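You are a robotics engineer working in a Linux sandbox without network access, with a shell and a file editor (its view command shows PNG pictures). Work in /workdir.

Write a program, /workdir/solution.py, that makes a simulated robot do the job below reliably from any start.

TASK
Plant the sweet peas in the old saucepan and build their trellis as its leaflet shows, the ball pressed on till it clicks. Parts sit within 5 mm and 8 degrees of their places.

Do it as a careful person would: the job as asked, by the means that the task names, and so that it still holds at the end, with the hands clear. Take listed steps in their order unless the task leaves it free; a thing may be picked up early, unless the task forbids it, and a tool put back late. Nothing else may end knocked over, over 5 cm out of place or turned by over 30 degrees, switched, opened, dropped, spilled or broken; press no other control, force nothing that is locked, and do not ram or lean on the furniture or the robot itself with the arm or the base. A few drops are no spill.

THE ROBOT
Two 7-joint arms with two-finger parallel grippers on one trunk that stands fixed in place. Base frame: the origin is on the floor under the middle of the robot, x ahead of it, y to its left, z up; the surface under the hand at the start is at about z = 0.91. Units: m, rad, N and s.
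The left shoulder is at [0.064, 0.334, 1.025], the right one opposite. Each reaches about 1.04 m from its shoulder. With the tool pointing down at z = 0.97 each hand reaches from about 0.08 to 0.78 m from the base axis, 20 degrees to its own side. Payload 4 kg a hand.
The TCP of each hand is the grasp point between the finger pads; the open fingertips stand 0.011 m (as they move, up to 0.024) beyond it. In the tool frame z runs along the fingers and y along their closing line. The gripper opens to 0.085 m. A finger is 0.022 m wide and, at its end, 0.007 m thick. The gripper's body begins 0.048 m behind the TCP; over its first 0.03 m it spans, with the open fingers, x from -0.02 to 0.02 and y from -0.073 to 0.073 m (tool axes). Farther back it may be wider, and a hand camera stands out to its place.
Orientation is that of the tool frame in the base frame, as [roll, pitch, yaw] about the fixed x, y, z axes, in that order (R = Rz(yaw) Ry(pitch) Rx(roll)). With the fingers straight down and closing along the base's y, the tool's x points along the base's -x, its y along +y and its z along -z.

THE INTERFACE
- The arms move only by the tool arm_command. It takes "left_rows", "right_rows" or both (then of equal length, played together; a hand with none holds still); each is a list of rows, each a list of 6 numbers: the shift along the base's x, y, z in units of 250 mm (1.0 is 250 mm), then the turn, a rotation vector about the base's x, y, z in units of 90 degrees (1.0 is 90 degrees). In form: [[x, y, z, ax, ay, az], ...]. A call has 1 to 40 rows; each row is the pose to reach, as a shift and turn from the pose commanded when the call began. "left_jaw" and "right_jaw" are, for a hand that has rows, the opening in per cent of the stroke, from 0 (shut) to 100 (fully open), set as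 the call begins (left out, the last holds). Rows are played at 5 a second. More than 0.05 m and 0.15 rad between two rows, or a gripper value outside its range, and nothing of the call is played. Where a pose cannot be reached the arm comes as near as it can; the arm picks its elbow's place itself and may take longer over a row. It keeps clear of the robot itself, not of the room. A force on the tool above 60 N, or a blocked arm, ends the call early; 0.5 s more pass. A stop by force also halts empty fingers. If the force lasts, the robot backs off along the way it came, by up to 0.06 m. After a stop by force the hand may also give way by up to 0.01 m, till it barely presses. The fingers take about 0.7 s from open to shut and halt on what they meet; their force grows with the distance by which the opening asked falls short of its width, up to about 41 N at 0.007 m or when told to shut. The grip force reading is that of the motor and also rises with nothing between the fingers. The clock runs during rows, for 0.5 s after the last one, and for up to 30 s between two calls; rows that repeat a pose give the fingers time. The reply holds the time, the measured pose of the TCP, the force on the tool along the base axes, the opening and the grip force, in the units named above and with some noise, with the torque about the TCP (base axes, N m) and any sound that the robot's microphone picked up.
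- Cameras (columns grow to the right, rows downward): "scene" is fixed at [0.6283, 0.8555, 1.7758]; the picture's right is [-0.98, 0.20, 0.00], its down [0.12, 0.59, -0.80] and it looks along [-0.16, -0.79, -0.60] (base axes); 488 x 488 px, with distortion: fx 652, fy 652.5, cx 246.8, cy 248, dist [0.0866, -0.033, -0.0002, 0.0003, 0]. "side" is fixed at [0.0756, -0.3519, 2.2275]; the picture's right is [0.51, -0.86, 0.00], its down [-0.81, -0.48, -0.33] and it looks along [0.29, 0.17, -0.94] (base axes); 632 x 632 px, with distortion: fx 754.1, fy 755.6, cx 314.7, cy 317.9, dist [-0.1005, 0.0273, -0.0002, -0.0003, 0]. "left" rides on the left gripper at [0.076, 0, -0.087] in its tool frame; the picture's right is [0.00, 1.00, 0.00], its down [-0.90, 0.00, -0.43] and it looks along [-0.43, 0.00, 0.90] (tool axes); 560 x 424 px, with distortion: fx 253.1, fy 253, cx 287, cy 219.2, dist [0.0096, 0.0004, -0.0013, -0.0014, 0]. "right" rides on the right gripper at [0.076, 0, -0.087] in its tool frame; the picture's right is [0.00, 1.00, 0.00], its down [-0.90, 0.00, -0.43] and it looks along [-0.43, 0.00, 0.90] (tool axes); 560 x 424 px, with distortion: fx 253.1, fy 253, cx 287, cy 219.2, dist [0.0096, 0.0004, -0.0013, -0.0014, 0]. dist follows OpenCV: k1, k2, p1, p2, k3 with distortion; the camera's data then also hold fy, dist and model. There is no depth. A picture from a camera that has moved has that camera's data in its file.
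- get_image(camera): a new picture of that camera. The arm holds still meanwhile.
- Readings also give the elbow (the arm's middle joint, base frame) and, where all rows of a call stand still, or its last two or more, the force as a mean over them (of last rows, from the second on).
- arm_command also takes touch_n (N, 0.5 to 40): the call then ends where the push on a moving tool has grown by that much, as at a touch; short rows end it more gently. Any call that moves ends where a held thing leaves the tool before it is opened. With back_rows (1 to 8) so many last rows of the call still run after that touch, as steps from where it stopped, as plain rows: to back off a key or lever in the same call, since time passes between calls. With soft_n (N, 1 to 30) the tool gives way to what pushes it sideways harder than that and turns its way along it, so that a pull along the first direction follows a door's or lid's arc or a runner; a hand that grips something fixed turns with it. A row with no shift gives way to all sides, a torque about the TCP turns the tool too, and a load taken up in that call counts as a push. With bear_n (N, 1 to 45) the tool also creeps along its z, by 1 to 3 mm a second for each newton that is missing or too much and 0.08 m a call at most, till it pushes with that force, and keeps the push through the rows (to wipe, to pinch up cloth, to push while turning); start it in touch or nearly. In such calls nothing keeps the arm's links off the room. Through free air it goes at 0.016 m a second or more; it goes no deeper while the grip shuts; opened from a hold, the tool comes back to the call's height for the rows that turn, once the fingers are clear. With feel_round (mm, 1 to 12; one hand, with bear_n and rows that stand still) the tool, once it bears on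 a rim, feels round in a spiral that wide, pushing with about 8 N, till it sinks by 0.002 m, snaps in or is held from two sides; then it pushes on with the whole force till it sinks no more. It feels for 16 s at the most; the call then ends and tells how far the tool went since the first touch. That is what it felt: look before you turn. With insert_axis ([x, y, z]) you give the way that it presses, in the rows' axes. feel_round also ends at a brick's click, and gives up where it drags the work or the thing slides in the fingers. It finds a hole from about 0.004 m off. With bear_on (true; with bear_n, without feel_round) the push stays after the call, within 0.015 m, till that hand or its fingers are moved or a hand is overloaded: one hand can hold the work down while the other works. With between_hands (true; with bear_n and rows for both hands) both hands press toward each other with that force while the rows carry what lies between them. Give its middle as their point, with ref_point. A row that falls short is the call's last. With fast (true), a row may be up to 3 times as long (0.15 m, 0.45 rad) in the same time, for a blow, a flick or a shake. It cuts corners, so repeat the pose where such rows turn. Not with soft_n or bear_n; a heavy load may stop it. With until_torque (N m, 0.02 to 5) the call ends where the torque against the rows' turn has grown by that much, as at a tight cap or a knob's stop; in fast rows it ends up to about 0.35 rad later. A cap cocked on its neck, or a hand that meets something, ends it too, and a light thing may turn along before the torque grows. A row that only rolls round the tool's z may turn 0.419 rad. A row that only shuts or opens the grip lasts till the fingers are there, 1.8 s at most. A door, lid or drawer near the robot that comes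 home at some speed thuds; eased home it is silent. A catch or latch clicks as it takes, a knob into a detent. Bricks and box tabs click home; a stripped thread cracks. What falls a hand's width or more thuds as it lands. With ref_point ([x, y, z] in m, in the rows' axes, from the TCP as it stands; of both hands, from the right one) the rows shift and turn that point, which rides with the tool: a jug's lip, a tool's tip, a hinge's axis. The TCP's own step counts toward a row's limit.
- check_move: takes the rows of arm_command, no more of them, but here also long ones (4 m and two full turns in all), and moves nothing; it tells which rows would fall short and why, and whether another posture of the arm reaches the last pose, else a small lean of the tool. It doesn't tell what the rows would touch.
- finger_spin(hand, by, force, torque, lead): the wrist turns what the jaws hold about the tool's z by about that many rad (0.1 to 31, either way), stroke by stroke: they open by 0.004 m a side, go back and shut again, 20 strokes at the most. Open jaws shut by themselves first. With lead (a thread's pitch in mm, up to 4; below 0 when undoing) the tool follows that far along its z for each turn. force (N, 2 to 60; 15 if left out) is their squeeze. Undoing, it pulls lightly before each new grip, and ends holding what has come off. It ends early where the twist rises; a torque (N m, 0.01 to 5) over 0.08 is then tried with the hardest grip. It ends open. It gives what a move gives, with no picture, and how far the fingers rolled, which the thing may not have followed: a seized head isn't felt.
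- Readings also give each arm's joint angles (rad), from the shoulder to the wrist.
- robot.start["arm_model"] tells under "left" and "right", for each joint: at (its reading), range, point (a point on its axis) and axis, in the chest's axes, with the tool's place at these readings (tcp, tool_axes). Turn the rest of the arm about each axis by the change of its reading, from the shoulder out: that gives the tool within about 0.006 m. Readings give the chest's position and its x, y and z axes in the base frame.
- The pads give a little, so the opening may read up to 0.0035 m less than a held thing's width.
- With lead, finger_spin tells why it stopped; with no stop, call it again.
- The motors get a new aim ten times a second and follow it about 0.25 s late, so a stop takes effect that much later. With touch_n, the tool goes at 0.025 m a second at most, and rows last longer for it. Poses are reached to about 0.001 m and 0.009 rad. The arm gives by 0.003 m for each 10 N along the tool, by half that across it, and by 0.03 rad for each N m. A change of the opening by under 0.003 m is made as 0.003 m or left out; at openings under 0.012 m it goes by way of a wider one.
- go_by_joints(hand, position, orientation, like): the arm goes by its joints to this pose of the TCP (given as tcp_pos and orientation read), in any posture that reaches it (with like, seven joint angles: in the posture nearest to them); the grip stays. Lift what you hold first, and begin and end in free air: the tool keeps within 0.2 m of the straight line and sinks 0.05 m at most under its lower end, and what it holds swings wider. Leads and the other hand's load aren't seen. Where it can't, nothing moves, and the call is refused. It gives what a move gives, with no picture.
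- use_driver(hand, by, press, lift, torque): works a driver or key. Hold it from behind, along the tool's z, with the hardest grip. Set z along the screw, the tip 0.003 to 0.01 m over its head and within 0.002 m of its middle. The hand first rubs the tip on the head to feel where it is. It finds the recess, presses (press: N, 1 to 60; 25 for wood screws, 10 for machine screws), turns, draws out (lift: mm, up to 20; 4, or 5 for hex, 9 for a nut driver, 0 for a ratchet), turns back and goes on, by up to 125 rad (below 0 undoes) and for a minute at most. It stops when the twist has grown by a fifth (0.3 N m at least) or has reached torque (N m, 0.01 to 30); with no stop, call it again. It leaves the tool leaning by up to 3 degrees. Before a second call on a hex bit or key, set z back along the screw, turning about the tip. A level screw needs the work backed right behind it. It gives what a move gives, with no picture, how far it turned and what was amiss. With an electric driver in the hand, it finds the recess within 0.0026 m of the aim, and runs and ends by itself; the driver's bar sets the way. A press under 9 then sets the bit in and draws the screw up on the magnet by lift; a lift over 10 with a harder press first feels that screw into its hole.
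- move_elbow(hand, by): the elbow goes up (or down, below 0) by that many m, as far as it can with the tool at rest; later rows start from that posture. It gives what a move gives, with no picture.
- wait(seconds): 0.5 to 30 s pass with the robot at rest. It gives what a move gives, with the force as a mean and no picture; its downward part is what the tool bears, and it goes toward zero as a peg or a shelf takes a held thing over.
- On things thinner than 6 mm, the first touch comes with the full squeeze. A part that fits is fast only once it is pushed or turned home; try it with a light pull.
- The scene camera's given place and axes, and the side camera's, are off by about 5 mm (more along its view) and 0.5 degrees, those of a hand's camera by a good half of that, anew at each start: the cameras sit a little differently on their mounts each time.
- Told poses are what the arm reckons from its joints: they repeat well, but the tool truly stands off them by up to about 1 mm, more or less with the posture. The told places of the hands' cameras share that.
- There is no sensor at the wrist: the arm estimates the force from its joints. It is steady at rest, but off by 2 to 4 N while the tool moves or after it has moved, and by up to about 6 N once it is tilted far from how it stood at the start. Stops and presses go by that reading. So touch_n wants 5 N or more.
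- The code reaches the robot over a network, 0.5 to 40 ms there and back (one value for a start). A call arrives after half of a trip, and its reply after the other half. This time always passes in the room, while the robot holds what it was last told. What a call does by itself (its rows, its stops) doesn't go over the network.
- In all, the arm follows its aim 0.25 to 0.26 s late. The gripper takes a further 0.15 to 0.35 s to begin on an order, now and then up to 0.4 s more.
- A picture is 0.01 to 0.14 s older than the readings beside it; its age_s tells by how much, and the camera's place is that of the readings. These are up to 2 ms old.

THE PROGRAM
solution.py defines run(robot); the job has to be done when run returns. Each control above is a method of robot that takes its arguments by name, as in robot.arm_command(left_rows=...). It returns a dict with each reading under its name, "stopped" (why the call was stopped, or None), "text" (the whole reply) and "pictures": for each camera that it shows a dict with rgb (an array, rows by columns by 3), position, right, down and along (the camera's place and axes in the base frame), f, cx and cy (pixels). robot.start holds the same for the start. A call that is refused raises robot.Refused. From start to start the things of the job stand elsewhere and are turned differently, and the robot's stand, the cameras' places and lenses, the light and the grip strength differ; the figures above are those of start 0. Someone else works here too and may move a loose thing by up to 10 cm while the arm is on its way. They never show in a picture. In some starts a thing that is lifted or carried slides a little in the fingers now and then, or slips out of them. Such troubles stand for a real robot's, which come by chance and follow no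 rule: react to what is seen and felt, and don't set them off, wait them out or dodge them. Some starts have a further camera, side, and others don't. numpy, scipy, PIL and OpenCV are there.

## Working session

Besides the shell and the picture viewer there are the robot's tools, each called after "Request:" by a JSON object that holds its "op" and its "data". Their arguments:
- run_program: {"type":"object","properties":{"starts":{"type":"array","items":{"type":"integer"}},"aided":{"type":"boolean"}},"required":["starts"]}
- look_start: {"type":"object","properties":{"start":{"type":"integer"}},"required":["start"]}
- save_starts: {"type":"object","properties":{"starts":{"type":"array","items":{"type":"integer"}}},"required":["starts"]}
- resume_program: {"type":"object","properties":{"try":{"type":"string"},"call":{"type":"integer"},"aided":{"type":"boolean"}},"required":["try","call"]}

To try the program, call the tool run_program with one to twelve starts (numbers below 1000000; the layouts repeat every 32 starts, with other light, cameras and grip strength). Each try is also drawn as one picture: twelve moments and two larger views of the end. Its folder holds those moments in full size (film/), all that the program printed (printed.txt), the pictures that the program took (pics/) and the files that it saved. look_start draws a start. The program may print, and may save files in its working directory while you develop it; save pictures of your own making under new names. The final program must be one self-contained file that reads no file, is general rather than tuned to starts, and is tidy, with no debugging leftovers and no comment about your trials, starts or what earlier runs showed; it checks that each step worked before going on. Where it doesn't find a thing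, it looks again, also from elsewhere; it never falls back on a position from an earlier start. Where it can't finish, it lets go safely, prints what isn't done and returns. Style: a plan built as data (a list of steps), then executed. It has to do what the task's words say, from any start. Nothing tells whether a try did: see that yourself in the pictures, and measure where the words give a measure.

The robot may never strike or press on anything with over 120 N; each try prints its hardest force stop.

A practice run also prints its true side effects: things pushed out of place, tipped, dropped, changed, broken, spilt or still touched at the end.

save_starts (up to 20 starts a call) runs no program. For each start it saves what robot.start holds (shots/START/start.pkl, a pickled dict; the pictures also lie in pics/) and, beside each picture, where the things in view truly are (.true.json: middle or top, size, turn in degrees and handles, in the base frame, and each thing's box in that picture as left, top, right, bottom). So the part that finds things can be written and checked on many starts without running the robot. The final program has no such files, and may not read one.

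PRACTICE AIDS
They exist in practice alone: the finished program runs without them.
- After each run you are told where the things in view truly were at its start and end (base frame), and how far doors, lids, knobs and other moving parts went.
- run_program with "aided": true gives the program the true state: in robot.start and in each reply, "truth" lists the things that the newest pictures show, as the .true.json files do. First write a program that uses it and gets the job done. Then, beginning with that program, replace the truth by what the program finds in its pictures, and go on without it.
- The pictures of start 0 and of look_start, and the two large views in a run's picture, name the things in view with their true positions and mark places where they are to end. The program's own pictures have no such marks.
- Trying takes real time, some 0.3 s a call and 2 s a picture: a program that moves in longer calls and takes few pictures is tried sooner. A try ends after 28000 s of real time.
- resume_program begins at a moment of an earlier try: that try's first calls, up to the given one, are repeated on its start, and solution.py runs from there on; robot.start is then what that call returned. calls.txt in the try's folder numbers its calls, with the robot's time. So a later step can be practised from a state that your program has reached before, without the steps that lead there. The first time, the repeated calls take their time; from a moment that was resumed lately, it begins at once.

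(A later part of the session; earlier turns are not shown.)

```bash
cd /workdir; ls; ls tmp | head -50; wc -l src/*; tail -60 runs/048_start352/log.txt | cut -c1-200
```

```text
pics
runs
shots
solution.py
src
start0
tmp
a.png
arm0.py
b.png
build.sh
cam.py
col.py
crop.py
dev.py
dev_backup.py
diag.py
drift.pkl
drift.py
dry.sh
drysum.sh
dur.pkl
dur.py
e1.py
e2.py
e3.py
e30.py
e31.py
e32.py
e33.py
e34.py
e35.py
e36.py
e37.py
e38.py
e39.py
e4.py
e40.py
e41.py
e42.py
e43.py
e44.py
e45.py
e46.py
e47.py
e5.py
e6.py
ed.py
extra_drops.py
extra_label.py
extra_trap.py
f1.txt
f2.txt
fake.py
griperr.py
kin.py
ld.py
   106 src/a_geometry.py
   124 src/b_shapes.py
   308 src/c_vision.py
   136 src/d_arm.py
    85 src/e_room.py
   376 src/f_mover.py
   160 src/g_plan.py
   267 src/h_eyes.py
   499 src/i_job.py
   132 src/z_dev.py
  2193 total
  fit 136_best_of_52: SEEDLING [-0.4 -1.0 -1.0|0.8 -0.2 -0.0] 4/8,52/85
  fit 136_best_of_53: SEEDLING [0.2 0.5 1.3|-0.3 0.2 -0.0] 2/10,51/86
  fit 136_best_of_54: SEEDLING [0.5 1.4 4.0|-0.9 0.3 0.0] 3/13,39/87
  fit 136_best_of_55: SEEDLING [1.6 3.5 1.5|0.4 -0.2 -0.0] 1/19,19/84
  fit 136_best_of_56: SEEDLING [0.3 0.7 0.4|0.1 -0.1 0.0] 0/28,2/86
  mates [-0.1 -0.1 0.1|0.0 -0.0 0.0]
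  fit 136_measure_57: SEEDLING [-0.2 -0.6 -0.2|0.5 -0.1 0.0] 5/8,48/85; SMALL_MARKS [-0.0 0.0 0.1|0.0 -0.0 0.0] 8/9,79/121
  grip #136 moved 0.0 mytilt 0 seedling 1: err[0.4 0.3 1.0] true z[0.994, 1.076] tilt 1 yaw -117.0 (mine -114.1)
  #138 t195 r arm touch=6 p[ 0.4618 -0.1021  1.0385] F[1.  0.8 0.5] w0.0384 g34  
  #139 t197 r arm touch=6 p[ 0.4613 -0.1016  1.0136] F[1.1 0.9 1.2] w0.0384 g34  
  mates [-0.6 0.4 0.3|-0.0 -0.0 0.6]
  fit 141_measure_58: SEEDLING [0.1 -0.0 -1.2|0.7 -0.2 0.0] 8/8,53/89; SMALL_MARKS [-0.2 0.1 0.2|-0.0 0.0 0.1] 0/0,93/123
  grip #141 moved 0.0 mytilt 0 seedling 1: err[0.2 0.4 0.7] true z[0.952, 1.034] tilt 0 yaw -117.0 (mine -114.4)
  #143 t199 r arm jaw=53 p[ 0.4615 -0.1017  1.0143] F[1.  1.2 1.8] w0.0456 g0  
  #144 t201 r arm touch=8 p[ 0.461  -0.101   1.0597] F[1.9 0.3 0.2] w0.0456 g0  
  fit 146_find_at_59: SEEDLING [-0.1 0.0 0.9|-0.2 0.0 -0.0] 38/43,99/106
  fit 146_find_at_60: SEEDLING [-0.5 -0.4 -0.5|0.2 -0.2 -0.0] 36/42,96/106
   True seedling 1: err[-0.3 -0.1 1.6] true z[0.95, 1.032] tilt 0 yaw -118.0 (mine -114.4)
== seedling 1 done at call 146 t 201 cpu 40
choose label right aside False leeway 0.004 w 0.016 tilt 50 az -25 above 0 at [ 0.4869 -0.4397  0.9151]
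  #147 t206 r arm jaw=35 p[ 0.4611 -0.1011  1.0593] F[1.7 0.  0.1] w0.0296 g0  
  fit 155_confirm_61: ? [-0.2 0.6 0.0|0.0 0.0 -0.2] 401/522
  #157 t221 r arm touch=8 p[ 0.4705 -0.4355  1.0112] F[-0.1  1.6  1.4] w0.0296 g0  
  #158 t222 r arm jaw=17 p[ 0.4705 -0.4354  1.0112] F[-0.5  1.4  1.4] w0.0164 g18  
  #160 t225 r arm jaw=0 p[ 0.4703 -0.4359  1.0618] F[0.5 1.2 0.4] w0.0164 g38  
The label has slipped out of the fingers.
  #170 t245 r arm jaw=28 p[ 0.4251 -0.1349  1.144 ] F[0.3 1.7 1.6] w0.0227 g0  
  #171 t246 r arm touch=8 p[ 0.4251 -0.1349  1.144 ] F[0.4 1.6 1.6] w0.0227 g0   heard: thud
  fit 173_find_at_62: LABEL [-0.5 -0.3 -2.2|-0.7 -0.2 -0.0] 3/40,8/71
  fit 173_find_at_63: LABEL [-0.7 -1.3 0.9|-1.2 0.3 0.0] 1/84,22/183
  fit 178_find_at_64: LABEL [-0.0 0.2 -2.0|0.7 -0.6 -0.0] 2/41,9/70,5/40
  fit 178_find_at_65: LABEL [-1.0 -1.2 0.1|-1.3 0.3 0.0] 1/86,20/181,4/154
  fit 183_find_at_66: LABEL [-0.3 -0.0 -1.8|0.3 -0.7 0.0] 2/41,9/70,5/40,6/37
  fit 183_find_at_67: LABEL [1.5 -2.3 -2.1|-1.3 1.1 -0.0] 1/84,21/176,5/151,10/130
  fit 197_confirm_68: LABEL [-0.2 -0.0 -0.0|0.0 -0.3 0.1] 0/0,32/77,28/47
   False label: err[1.5 -3.5 -1.0] true z[0.91, 0.926] tilt 90 yaw 180.0 (mine -82.8)
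== label done at call 197 t 291 cpu 57
choose label left aside False leeway 0 w 0.016 tilt 55 az 0 above 0 at [ 0.336  -0.1422  0.9122]
  #198 t294 l arm jaw=35 p[0.33   0.2998 1.1198] F[ 1.8 -1.7  1.8] w0.0300 g0  
  fit 206_confirm_69: LABEL [-0.8 -1.8 -0.0|0.0 -0.0 -0.1] 72/150
choose label right aside True leeway 0 w 0.016 tilt 75 az 0 above 0 at [ 0.2402 -0.1445  0.9112]
  #207 t320 r arm jaw=35 p[ 0.3301 -0.2001  1.2398] F[1.1 1.5 0.5] w0.0300 g0  
  fit 221_confirm_70: LABEL [2.5 0.4 0.0|-0.0 -0.2 -0.2] 81/171
  #223 t348 r arm touch=8 p[ 0.3259 -0.1438  0.9374] F[0.8 0.9 0.9] w0.0300 g0  
  #224 t350 r arm jaw=0 p[ 0.326  -0.1439  0.9375] F[1.4 1.  1.2] w0.0048 g36  
  #225 t351 r arm jaw=35 p[ 0.326  -0.1439  0.9375] F[1.3 1.3 1.1] w0.0300 g0  
  #242 t381 r go_  p[ 0.3785 -0.2681  1.2502] F[ 0.2  1.  -0.4] w0.0300 g0  qerr 0.20
Step 'stand the label in its slot': the fingers did not close on the label.
  fit 254_confirm_71: LABEL [-0.1 -0.7 0.0|0.0 -0.0 0.0] 35/70,27/55
Step 'stand the label in its slot': no grip fits the label.
  fit 261_confirm_72: LABEL [-0.0 -0.1 -0.0|-0.0 0.0 0.1] 26/46,4/25
Step 'stand the label in its slot': no grip fits the label.
  fit 272_confirm_73: LABEL [-0.1 -0.7 0.0|-0.0 0.0 0.0] 36/66,31/56
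Step 'stand the label in its slot': no grip fits the label.
  fit 278_confirm_74: LABEL [-0.1 0.0 0.0|0.0 -0.0 0.0] 36/74,29/55
Step 'stand the label in its slot': no grip fits the label.
  fit 285_confirm_75: LABEL [-0.0 -2.5 0.0|0.0 0.0 -0.0] 36/74,32/61
Step 'stand the label in its slot': no grip fits the label.
Giving up: step 'stand the label in its slot' keeps failing.
Not done: stand the label in its slot; stand cane 1 in its ferrule; stand cane 2 in its ferrule; stand cane 3 in its ferrule; slide on the blue hoop; slide on the white hoop; set the dome on the canes
```

```bash
cd /workdir; cat tmp/show.py; ls runs/048_start352/film | head -20; cat src/g_plan.py
```

```text
"""show.py RUN TAGGLOB... : overlays of saved fits"""
import glob,pickle,sys
from dev import *
import sol
from types import SimpleNamespace as NS
def pic_file(run,n,h):
    l=[f for f in sorted(glob.glob(f'{run}/pics/*.png')) if '/000_' not in f]
    if '005_' in run: n=[1,2,6,8,10,12,14,17,20,22,25,28,32].index(n)+1
    assert h in l[n-1],(n,h,l[n-1])
    return [l[n-1]]
def load_fit(f,run=None):
    d=pickle.load(open(f,'rb')); run=run or f.rsplit('/',1)[0]; V=[]
    if not glob.glob(run+'/pics'): run=run.rsplit('/',1)[0]
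    for n,h,frame,free in d['views']:
        v=View(cam.load(pic_file(run,n,h)[0]),h,np.eye(4),np.array([[0,0,-5,0.01,0]])); v.frame=frame; v.free=np.unpackbits(free).reshape(v.free.shape).astype(np.float32); v.number=n; V.append(v)
    d['views']=V; d['shapes']=[getattr(sol,b[0],None) for b in d['before']]
    d['known']=[NS(name=n,shape=getattr(sol,s),frame=fr) for n,s,fr in d['things'] if fr is not None and not any(np.allclose(fr,b[1]) for b in d['before'])]
    for v in V: v.heed(d['known'])
    return d
def fitpic(v,items,size=620):
    im=draw(v,items,3,True); k=size/max(im.shape[:2]); im=cv2.resize(im,None,fx=k,fy=k,interpolation=cv2.INTER_AREA if k<1 else cv2.INTER_CUBIC)
    if v.frame[2,1]<0: im=cv2.rotate(im,cv2.ROTATE_180)
    cv2.putText(im,f'{v.number}{v.hand[0]}',(5,18),0,0.6,(0,255,255),2); return im
if __name__=='__main__':
    run=glob.glob(f'/workdir/runs/{sys.argv[1]}*')[0]; ims=[]
    for t in sys.argv[2:]:
        for f in sorted(glob.glob(f'{run}/**/fit_{t}*.pkl',recursive=True)):
            d=load_fit(f); ims+=[fitpic(v,list(zip(d['shapes'],d['after'])),460) for v in d['views']]
    mont.mont(ims,4 if len(ims)>3 else len(ims))
00_0s.png
01_27s.png
02_45s.png
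03_69s.png
04_106s.png
05_135s.png
06_160s.png
07_205s.png
08_260s.png
09_322s.png
10_376s.png
11_462s.png


# ---------------------------------------------------------------- the plan

@dataclass
class Grip:
    """A way to hold a part: the tool's pose in the part's frame, the opening, and how little it is liked."""
    tool: np.ndarray
    width: float
    cost: float


def pinch(point, width, depth, cost, azimuth, tilt, camera_above, roll=0):
    """The grip whose fingertips reach that deep beyond a point of the part."""
    tool = pose(point) @ pointing(azimuth, tilt, camera_above) @ turn(Z, roll)
    return Grip(tool @ pose((0, 0, depth - fingertip(width))), width, cost)


def seedling_grips():
    """By the leaves, best from straight above."""
    return [pinch((0, 0, 0.05), 0.038, 0.012, 0, 0, 0, False)] \
        + [pinch((0, 0, 0.052), 0.038, 0.007, tilt / 15, 0, tilt, above)
           for tilt, above in product((25, 50, 70), (0, 1))]


def label_grips():
    """By its edges, near the top; where it lies flat, with the fingers' corners."""
    grips = [pinch((0, 0, 0.083), 0.016, 0.003, abs(tilt - 45) / 40 + abs(askew) / 15 + above + way / 60,
                   way + askew, tilt, above)
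             for way, askew, tilt, above in product((0, 180), range(0, -35, -5), range(32, 69, 6), (0, 1))]
    for height, tilt, above in product((0.088, 0.078, 0.055, 0.03), (45, 55, 65, 75, 90, 110), (0, 1)):
        corner = place(turn(Y, -tilt), 0.011 * X)
        point = (0.0016 - abs(corner[0]), 0, height - corner[2])
        grips.append(pinch(point, 0.016, 0, 7 + abs(tilt - 75) / 20 + above - 10 * height, 0, tilt, above))
    return grips


def cane_grips():
    """From a side, between the beads."""
    return [pinch((0, 0, 0.183), 0.008, depth, abs(tilt - 55) / 20 + 0.5 * above + (depth < 0.01), 0, tilt, above)
            for depth, tilt, above in product((0.011, 0.004), (45, 60, 75), (0, 1))]


def hoop_grips(sleeve):
    """By a sleeve, or else by the ring between two sleeves; the fingers close along a radius."""
    grips = [pinch(polar(CIRCLE, 0, 0.0125), sleeve, 0.003, abs(tilt - 50) / 20 + 0.3 * (not above), way, tilt, above)
             for way, tilt, above in product((90, -90), (30, 40, 50, 60, 68), (0, 1))]
    for a, way, tilt, above in product((30, 60, 90), (90, -90), (0, 20, 40), (0, 1)):
        point = polar(CIRCLE, a, 0.004 + 0.009 * np.sin(np.radians(tilt)))
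        grips.append(pinch(point, 0.007, 0, 1.0, a + way, tilt, above))
    return grips


def dome_grips():
    """By a leg, from outside."""
    return [pinch(dome_leg(0, 55), 0.007, 0.01, abs(tilt - 45) / 20, 180, tilt, above)
            for tilt, above in product((30, 45, 60), (0, 1))]


def ball_grips():
    """Across its neck's line; the last ones serve to move it out of a tight spot."""
    grips = [pinch((0, 0, BALL_NECK), 0.03, depth, abs(tilt - 60) / 30 + abs(roll) / 30 + (depth < 0.008),
                   0, tilt, above, roll)
             for depth, tilt, above, roll in product((0.008, 0.004), (45, 60, 75, 88), (0, 1), (0, -25, 25))]
    return grips + [pinch((0, 0, BALL_NECK), 0.03, 0.008, 3, 0, 90, 0)] \
        + [pinch((0, 0, 0.02), 0.0395, 0.008, 3, 0, 90, 0, roll) for roll in (-90, 90)]


def standing(height=0.0):
    return pose((0, 0, TABLE + height))


def lying(height, middle, tilt=90):
    return standing(height) @ turn(Y, tilt) @ pose((0, 0, -middle))


@dataclass(eq=False)
class Thing:
    name: str
    shape: Shape
    period: int            # degrees after which it is the same again; 0 if it is round
    rests: list            # how it is laid out, then how else it can come to rest
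    grips: list = ()
    looks: Shape = None    # what the cameras look for, if not its shape
    frame: np.ndarray = None
    slot: np.ndarray = None    # its pose in the rack's frame, while it stands there
    placed: bool = False
    dead_ends: list = field(default_factory=list)   # (hand, posture) with no way to it, or none onward with it

    def __post_init__(self):
        self.looks = self.looks or self.shape

    def alike(self, spacing=15):
        """The turns about its axis that leave it the same."""
        return [turn(Z, a) for a in range(0, 360, self.period or spacing)]


@dataclass
class Step:
    """Put one of the parts at its seat in the pan's frame; it meets its mates at the height of entry above that."""
    name: str
    parts: list
    mates: list
    seat: np.ndarray
    entry: float
    drop: float = -0.002   # the fingers let go that far above the seat; below 0, they feel for it
    nudge: float = 0.0012  # how far to a side it is tried where it catches
    snaps: bool = False
    watch_from: int = 40   # the elevation of the second camera (degrees)

    def entry_pose(self, pan):
        """Where the part has to be as it meets its mates."""
        nominal = pan.frame @ shifted(self.seat, self.entry * Z)
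        if len(self.mates) == 3:
            tips = np.array([place(cane.frame, CANE_LENGTH * Z) for cane in self.mates])
            spokes = place(inverse(nominal), tips) - place(inverse(nominal), tips.mean(0))
            yaw = np.mean([(heading(spoke) + 60) % 120 - 60 for spoke in spokes])
            return pose(tips.mean(0), nominal[:3, :3]) @ turn(Z, yaw)
        return nominal if self.mates[0] is pan else self.mates[0].frame @ pose(PEG_TOP * Z)


@dataclass
class Target:
    """Poses in which a part may arrive, how deep it sinks from there, and how high above them it is brought."""
    entries: list
    depth: float
    hover: float


def make_plan():
    """The things on the table, and the leaflet's steps."""
    pan = Thing("saucepan", PAN, 360, [standing()], looks=ALL_MARKS)
    rack = Thing("rack", RACK, 180, [standing()])
    seedlings = [Thing(f"seedling {n}", SEEDLING, 0, [standing(), lying(0.0165, 0.036, 88)], seedling_grips())
                 for n in (1, 2, 3)]
    label = Thing("label", LABEL, 360, [standing(0.005), lying(0.0022, 0.047)], label_grips())
    canes = [Thing(f"cane {n}", CANE, 0, [standing(0.005), lying(0.011, LOW_BEAD, 87)], cane_grips())
             for n in (1, 2, 3)]
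    blue = Thing("blue hoop", BLUE_HOOP, 120, [standing()], hoop_grips(0.0244))
    white = Thing("white hoop", WHITE_HOOP, 120, [standing()], hoop_grips(0.0186))
    top = Thing("dome", DOME, 120, [standing()], dome_grips())
    ball = Thing("ball", BALL, 0, [lying(BALL_RADIUS, BALL_NECK), standing()], ball_grips())

    feet = SOIL - FERRULE_DEPTH
    dome_seat = feet + CANE_LENGTH - SOCKET_DEPTH
    steps = [
        *(Step(f"plant seedling {n}", seedlings, [pan], pose(hole - HOLE_DEPTH * Z), HOLE_DEPTH,
               drop=0.002, nudge=0.003) for n, hole in enumerate(HOLES, 1)),
        Step("stand the label in its slot", [label], [pan], pose(SLOT - SLOT_DEPTH * Z), SLOT_DEPTH),
        *(Step(f"stand cane {n} in its ferrule", canes, [pan], pose(ferrule - FERRULE_DEPTH * Z), FERRULE_DEPTH,
               nudge=0.002) for n, ferrule in enumerate(FERRULES, 1)),
        Step("slide on the blue hoop", [blue], canes, pose((feet + LOW_BEAD) * Z), CANE_LENGTH - LOW_BEAD,
             watch_from=20),
        Step("slide on the white hoop", [white], canes, pose((feet + HIGH_BEAD) * Z), CANE_LENGTH - HIGH_BEAD,
             watch_from=50),
        Step("set the dome on the canes", [top], canes, pose(dome_seat * Z), SOCKET_DEPTH, watch_from=20),
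        Step("press on the ball", [ball], [top], pose((dome_seat + PEG_FOOT) * Z), PEG_TOP - PEG_FOOT,
             snaps=True, watch_from=20),
    ]
    return [pan, rack, *canes, label, blue, white, top, ball, *seedlings], steps
```

```bash
cd /workdir; cat src/h_eyes.py
```

```text
# ---------------------------------------------------------------- finding things

TOP = ((0.2, 0.75), (-0.68, 0.3))        # the part of the table that is searched
# hand, the middle of what it looks at, and the camera's azimuth and elevation as seen from there
SURVEY = [("left", (0.45, 0.0), 170, 70), ("right", (0.45, -0.38), 170, 70),
          ("left", (0.58, -0.15), 90, 70), ("right", (0.58, -0.38), 110, 70),
          ("left", (0.36, -0.2), 90, 55), ("right", (0.4, -0.45), 130, 70),
          ("left", (0.55, -0.35), 70, 55), ("left", (0.5, 0.1), 120, 70)]
# the directions from which each camera looks at the pan to learn how it sits
CALIBRATION = {"left": [(180, 70), (120, 40), (75, 55), (200, 40)],
               "right": [(180, 70), (200, 40), (255, 55), (150, 45)]}


def near_to(azimuth, elevation):
    """A dislike of camera directions that grows with their distance from this one."""
    return lambda a, e: (abs((a - azimuth + 180) % 360 - 180) * np.cos(np.radians(elevation)) + abs(e - elevation)) / 10


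def around(frame, reach):
    return [(max(low, middle - reach), min(high, middle + reach)) for middle, (low, high) in zip(frame[:2, 3], TOP)]


def in_fingers(shape, frame, pads):
    """A guess for a part between two pads. The label's outline says little about its turn, so that is kept."""
    if shape is LABEL:
        return Guess(shape, frame, (0.004, 0.002, 0.004, 0.03, 0.08, 0.0005), pose(pads[:3, 3], frame[:3, :3]))
    return Guess(shape, frame, (0.004, 0.001, 0.004, 0.02, 0.08, 0.04), pads)


class Eyes:
    """Keeps the places of the things up to date."""

    def __init__(self, mover, room):
        self.mover, self.room = mover, room
        self.pan, self.rack = room.things[:2]

    def heed(self, views, *but):
        for view in views:
            view.heed([thing for thing in self.room.things
                       if thing.frame is not None and (thing not in but or thing.shape is PAN)])

    @staticmethod
    def resting(thing, frame, doubt=0.01):
        """A guess for a thing that rests on something level."""
        leaning = {CANE: 0.02, LABEL: 0.01, BALL: 0.15}.get(thing.shape, 0.002)
        turning = 0.03 if thing.shape is LABEL and frame[2, 2] > 0.9 else 0.3
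        looks = TOPPLED_SEEDLING if thing.shape is SEEDLING and frame[2, 2] < 0.9 else thing.looks
        return Guess(looks, frame, (doubt, doubt, 0.0001, leaning, leaning, turning))

    def find(self, thing, views, area, fallen=False, ignore=(), least_score=0.25):
        """Search an area for a thing; tells whether it was found."""
        self.heed(views, thing, *ignore)
        if thing.shape is LABEL:       # the table's white front edge looks much like it
            area = np.maximum(area[0], self.room.back - TABLE_DEPTH + np.array([0.02, 0.05])), area[1]
        mark = np.vstack([corners for _, corners in thing.looks.pieces]).mean(0)
        twins = [place(t.frame, mark) for t in self.room.things
                 if t.shape is thing.shape and t is not thing and t.frame is not None]
        guesses = []
        for rest in thing.rests[:None if fallen else 1]:
            upright = rest[2, 2] > 0.9
            yaws = range(-60, 60, 5) if upright and thing.period in (120, 360) else \
                [0] if upright and not thing.period else range(0, 180 if upright else 360, 10)
            for score, frame in search(self.resting(thing, rest).shape, [rest], yaws, views, area):
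                guess = self.resting(thing, frame)
                if score > least_score:
                    fit([guess], views)
                    taken = any(np.linalg.norm((place(guess.frame, mark) - twin)[:2]) < 0.025 for twin in twins)
                    if guess.quality > 0.5 and not taken:
                        guesses.append((score * guess.share, guess.frame))
        if guesses:
            thing.frame = max(guesses, key=lambda guess: guess[0])[1]
            self.find_turn(thing, views, 0)
        return bool(guesses)

    @staticmethod
    def writing_lead(frame, views):
        """How much more writing (dark between light margins) the upper half of a lying label bears than the lower."""
        heights = np.linspace(0.007, LABEL_LENGTH - 0.007, 40)
        face = [[(-0.0022, y, z) for z in heights] for y in (-0.0055, 0.0055, -0.0015, 0.0015)]
        lead, total = 0, 1
        for view in views:
            uv, depth = view.project(place(frame, face))
            white, shown = sample(view.colour("white"), uv), view.shows(uv, depth).min(0)
            weights = shown * shown[::-1] * (0.2 / depth.mean()) ** 2
            lead += (weights * (white[:2] - white[2:]).sum(0)) @ np.sign(heights - LABEL_LENGTH / 2)
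            total += weights.sum() / 2
        return lead / total

    def find_turn(self, thing, views, margin):
        """Some things look much alike in other turns, so try those too; a new one has to win by a margin."""
        if thing.shape is LABEL and thing.frame[2, 2] < 0.5 and self.writing_lead(thing.frame, views) < -margin:
            thing.frame = thing.frame @ pose(LABEL_LENGTH * Z) @ turn(X, 180)
        if thing.shape in (BLUE_HOOP, WHITE_HOOP, BALL):
            centre = pose(place(thing.frame, BALL_NECK * Z * (thing.shape is BALL)))
            guesses = [self.resting(thing, centre @ turn(Z, a) @ inverse(centre) @ thing.frame)
                       for a in np.linspace(0, thing.period or 360, 16, endpoint=False)]
            for guess in guesses:
                fit([guess], views, FINE)
            thing.frame = max(guesses, key=lambda guess: guess.share + margin * (guess is guesses[0])).frame

    @staticmethod
    def find_in_fingers(shape, pads, frame, views):
        """The best guess for a held part, which may have slid between the pads and turned about its own axis."""
        def merit(guess):
            """The farther a guess is from where the part was, the better it has to fit."""
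            return guess.share - min(1.5 * shape.moves(frame, guess.frame), 0.15) - 0.01 * (guess is not still)

        def best_of(so_far, frames):
            guesses = [in_fingers(shape, candidate, pads) for candidate in frames]
            for guess in guesses:
                fit([guess], views)
            return max([so_far] + [guess for guess in guesses if guess.quality > 0.45], key=merit)

        still = in_fingers(shape, frame, pads)
        fit([still], views, FINE)
        best = best_of(still, [shifted(frame, -depth * Z) for depth in (0, 0.006, 0.012, 0.018, 0.024)])
        if shape is not SEEDLING:
            best = best_of(best, search_fingers(shape, pads, frame, views))
        if shape in (BLUE_HOOP, WHITE_HOOP):
            best = best_of(best, [best.frame @ turn(Z, degrees) for degrees in (-24, -18, -12, -6, 6, 12, 18, 24)])
        return best

    def find_racked(self, thing, views, fallen):
        """Find a cane or the label in the rack; tells whether it is there."""
        if self.rack.frame is None or thing.shape not in (CANE, LABEL):
            return False
        self.heed(views, thing)
        self.rack.frame = self.rack.frame @ turn(Z, 180 * (self.rack.frame[0, 0] < 0))
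        free = [slot for slot in RACK_SLOTS if all(t.slot is not slot for t in self.room.things)]
        guesses = [self.resting(thing, self.rack.frame @ slot, 0.004) for slot in free]
        for guess in guesses:
            fit([guess], views)
        best = max(range(len(free)), key=lambda k: guesses[k].share)     # one view along the row would fit any slot
        if guesses[best].share > (0.45 if fallen else 0.1 if len(free) == 1 else 0.3):
            thing.frame, thing.slot = guesses[best].frame, free[best]
        return thing.slot is not None

    def confirm(self, thing, views, doubt=0.01):
        """Refine a thing's place if it is still about where it was. What stands in the rack counts as one thing."""
        racked = [t for t in self.room.things if t.slot is not None]
        if thing in racked or (thing is self.rack and racked):
            self.heed(views, *racked)
            shape = Shape(pieces_of((t.shape, t.slot) for t in racked))
            doubts = (doubt, doubt, 0.0001, 0.003, 0.003, 10 * doubt)
            guess = Guess(shape, self.rack.frame, doubts, pose(thing.frame[:3, 3]))
            thing = self.rack
        else:
            self.heed(views, thing)
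            guess = self.resting(thing, thing.frame, doubt)
        fit([guess], views)
        if guess.quality > 0.4:
            self.move(thing, guess.frame)
            self.find_turn(thing, views, 0.08)
        return guess.quality > 0.4

    def move(self, thing, frame):
        """Note a thing's new place; what stands in it goes along."""
        for part in self.room.things:
            if thing is self.rack and part.slot is not None:
                part.frame = frame @ part.slot
            if thing is self.pan and part.placed:
                part.frame = frame @ inverse(thing.frame) @ part.frame
        thing.frame = frame

    def look_round(self, things, views=(), least=0, fallen=False):
        """Look from one place after another till all these things are found."""
        views = list(views)
        for count, (hand, target, azimuth, elevation) in enumerate(SURVEY, 1):
            views += self.mover.watch(hand, (*target, TABLE + 0.05), 0.4, near_to(azimuth, elevation), self.room.things)
            if views and count >= least and all([self.spot(thing, views, TOP, fallen) for thing in things]):
                return views
            missing = [thing for thing in things if thing.frame is None]
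            if self.rack in things and any(thing.shape in (CANE, LABEL) for thing in missing):
                for thing in things:
                    if thing.shape in (RACK, CANE, LABEL):
                        thing.frame = thing.slot = None
        raise Trouble("not found: " + ", ".join(thing.name for thing in missing))

    def look_at(self, frame, distance, ignore, elevation=70):
        """A view of the table at this place, if a free hand can get there."""
        hand = HANDS[bool(frame[1, 3] < -0.12)]
        direction = near_to(170, elevation) if elevation > 60 else near_to(90, elevation)
        return self.mover.watch(hand, (*frame[:2, 3], TABLE + 0.04), distance, direction, ignore)

    def spot(self, thing, views, area, fallen):
        """Whether a thing's place is known, or can be told from these views."""
        return thing.frame is not None or self.find_racked(thing, views, fallen) \
            or (fallen or thing.shape is not LABEL) and self.find(thing, views, area, fallen)

    def find_again(self, thing, views, fallen=False):
        """Find a thing that is not where it was: near there first, then anywhere."""
        lost = [thing]
        if thing.slot is not None:
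            lost = [self.rack] + [t for t in self.room.things if t.slot is not None]
        stood = lost[0].frame
        for hand in HANDS:
            if np.linalg.norm((self.mover.tool(hand) - stood)[:2, 3]) < 0.3:
                self.mover.rise(hand, TABLE + max(t.shape.high[2] for t in lost) + 0.08)
        views = views + self.look_at(stood, 0.36, lost)
        if fallen:
            views += self.look_at(stood, 0.3, lost, 40)
        for t in lost:
            t.frame = t.slot = None
        if not all([self.spot(t, views, around(stood, 0.15), fallen) for t in lost]):
            views = self.look_round(lost, views, fallen=True)
        self.confirm(thing, views)

    def check_pan(self, hand):
        """Find the pan again with this hand's camera, as one thing with what stands in it."""
        pan, planted, views = self.pan, [thing for thing in self.room.things if thing.placed], []
        pieces = pieces_of((t.shape, inverse(pan.frame) @ t.frame) for t in planted if t.shape is not SEEDLING)
        whole = Thing(pan.name, Shape(pan.looks.pieces + pieces), pan.period, pan.rests)
        for azimuth in (90, 170, 130):
            views += self.mover.watch(hand, place(pan.frame, whole.shape.middle), 0.32,
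                                      near_to(SIDES[hand] * azimuth, 50), planted)
            if len(views) > 1 and self.find(whole, views, around(pan.frame, 0.13), ignore=planted, least_score=0):
                return self.move(pan, whole.frame)
        raise Trouble("the saucepan is not found again")

    def find_at(self, part, frames):
        """Find a part close to one of these poses, if need be with a look from elsewhere; tells whether it is there."""
        views = [self.mover.view(hand) for hand in HANDS]
        for azimuth in (150, 210, None):
            self.heed(views, part)
            guesses = [Guess(part.looks, frame, (0.003, 0.003, 0.004, 0.04, 0.04, 0.02)) for frame in frames]
            for guess in guesses:
                fit([guess], views)
            best = max(guesses, key=lambda guess: guess.share + 0.05 * (guess is guesses[0]))
            if best.quality > 0.45:
                part.frame = best.frame
                return True
            if azimuth:
                views += self.mover.watch(HANDS[azimuth > 180], place(frames[0], part.shape.middle), 0.26,
                                          near_to(azimuth, 40), [part])
        return False

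    def find_missing(self, but):
        missing = [thing for thing in self.room.things if thing.frame is None and thing is not but]
        if missing:
            self.look_round(missing, fallen=True)

    def survey(self):
        """Find everything from above, then learn from close looks at the pan how the cameras sit."""
        mover, room = self.mover, self.room
        views = [mover.view(hand) for hand in HANDS]
        with suppress(Trouble):
            room.measure(views)
        for hand in HANDS:
            mover.rise_clear(hand)
        views = self.look_round(room.things, views, least=2)
        room.floor = TABLE
        for hand, directions in CALIBRATION.items():
            for direction in directions:
                views += mover.watch(hand, place(self.pan.frame, FERRULES), 0.24, near_to(*direction))
        sharp = [thing for thing in room.things if thing.shape in (PAN, BLUE_HOOP, WHITE_HOOP, DOME)]
        self.heed(views, *sharp)
        mover.mounts = fit([self.resting(thing, thing.frame) for thing in sharp], views, calibrate=True)
        for view in views:
            view.frame = view.told @ mover.mounts[view.hand]
        room.measure(views)
        ball = next(thing for thing in room.things if thing.shape is BALL)
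        views += self.look_at(ball.frame, 0.25, [ball])
        for thing in room.things:
            if thing.slot is None:
                self.confirm(thing, views)
```

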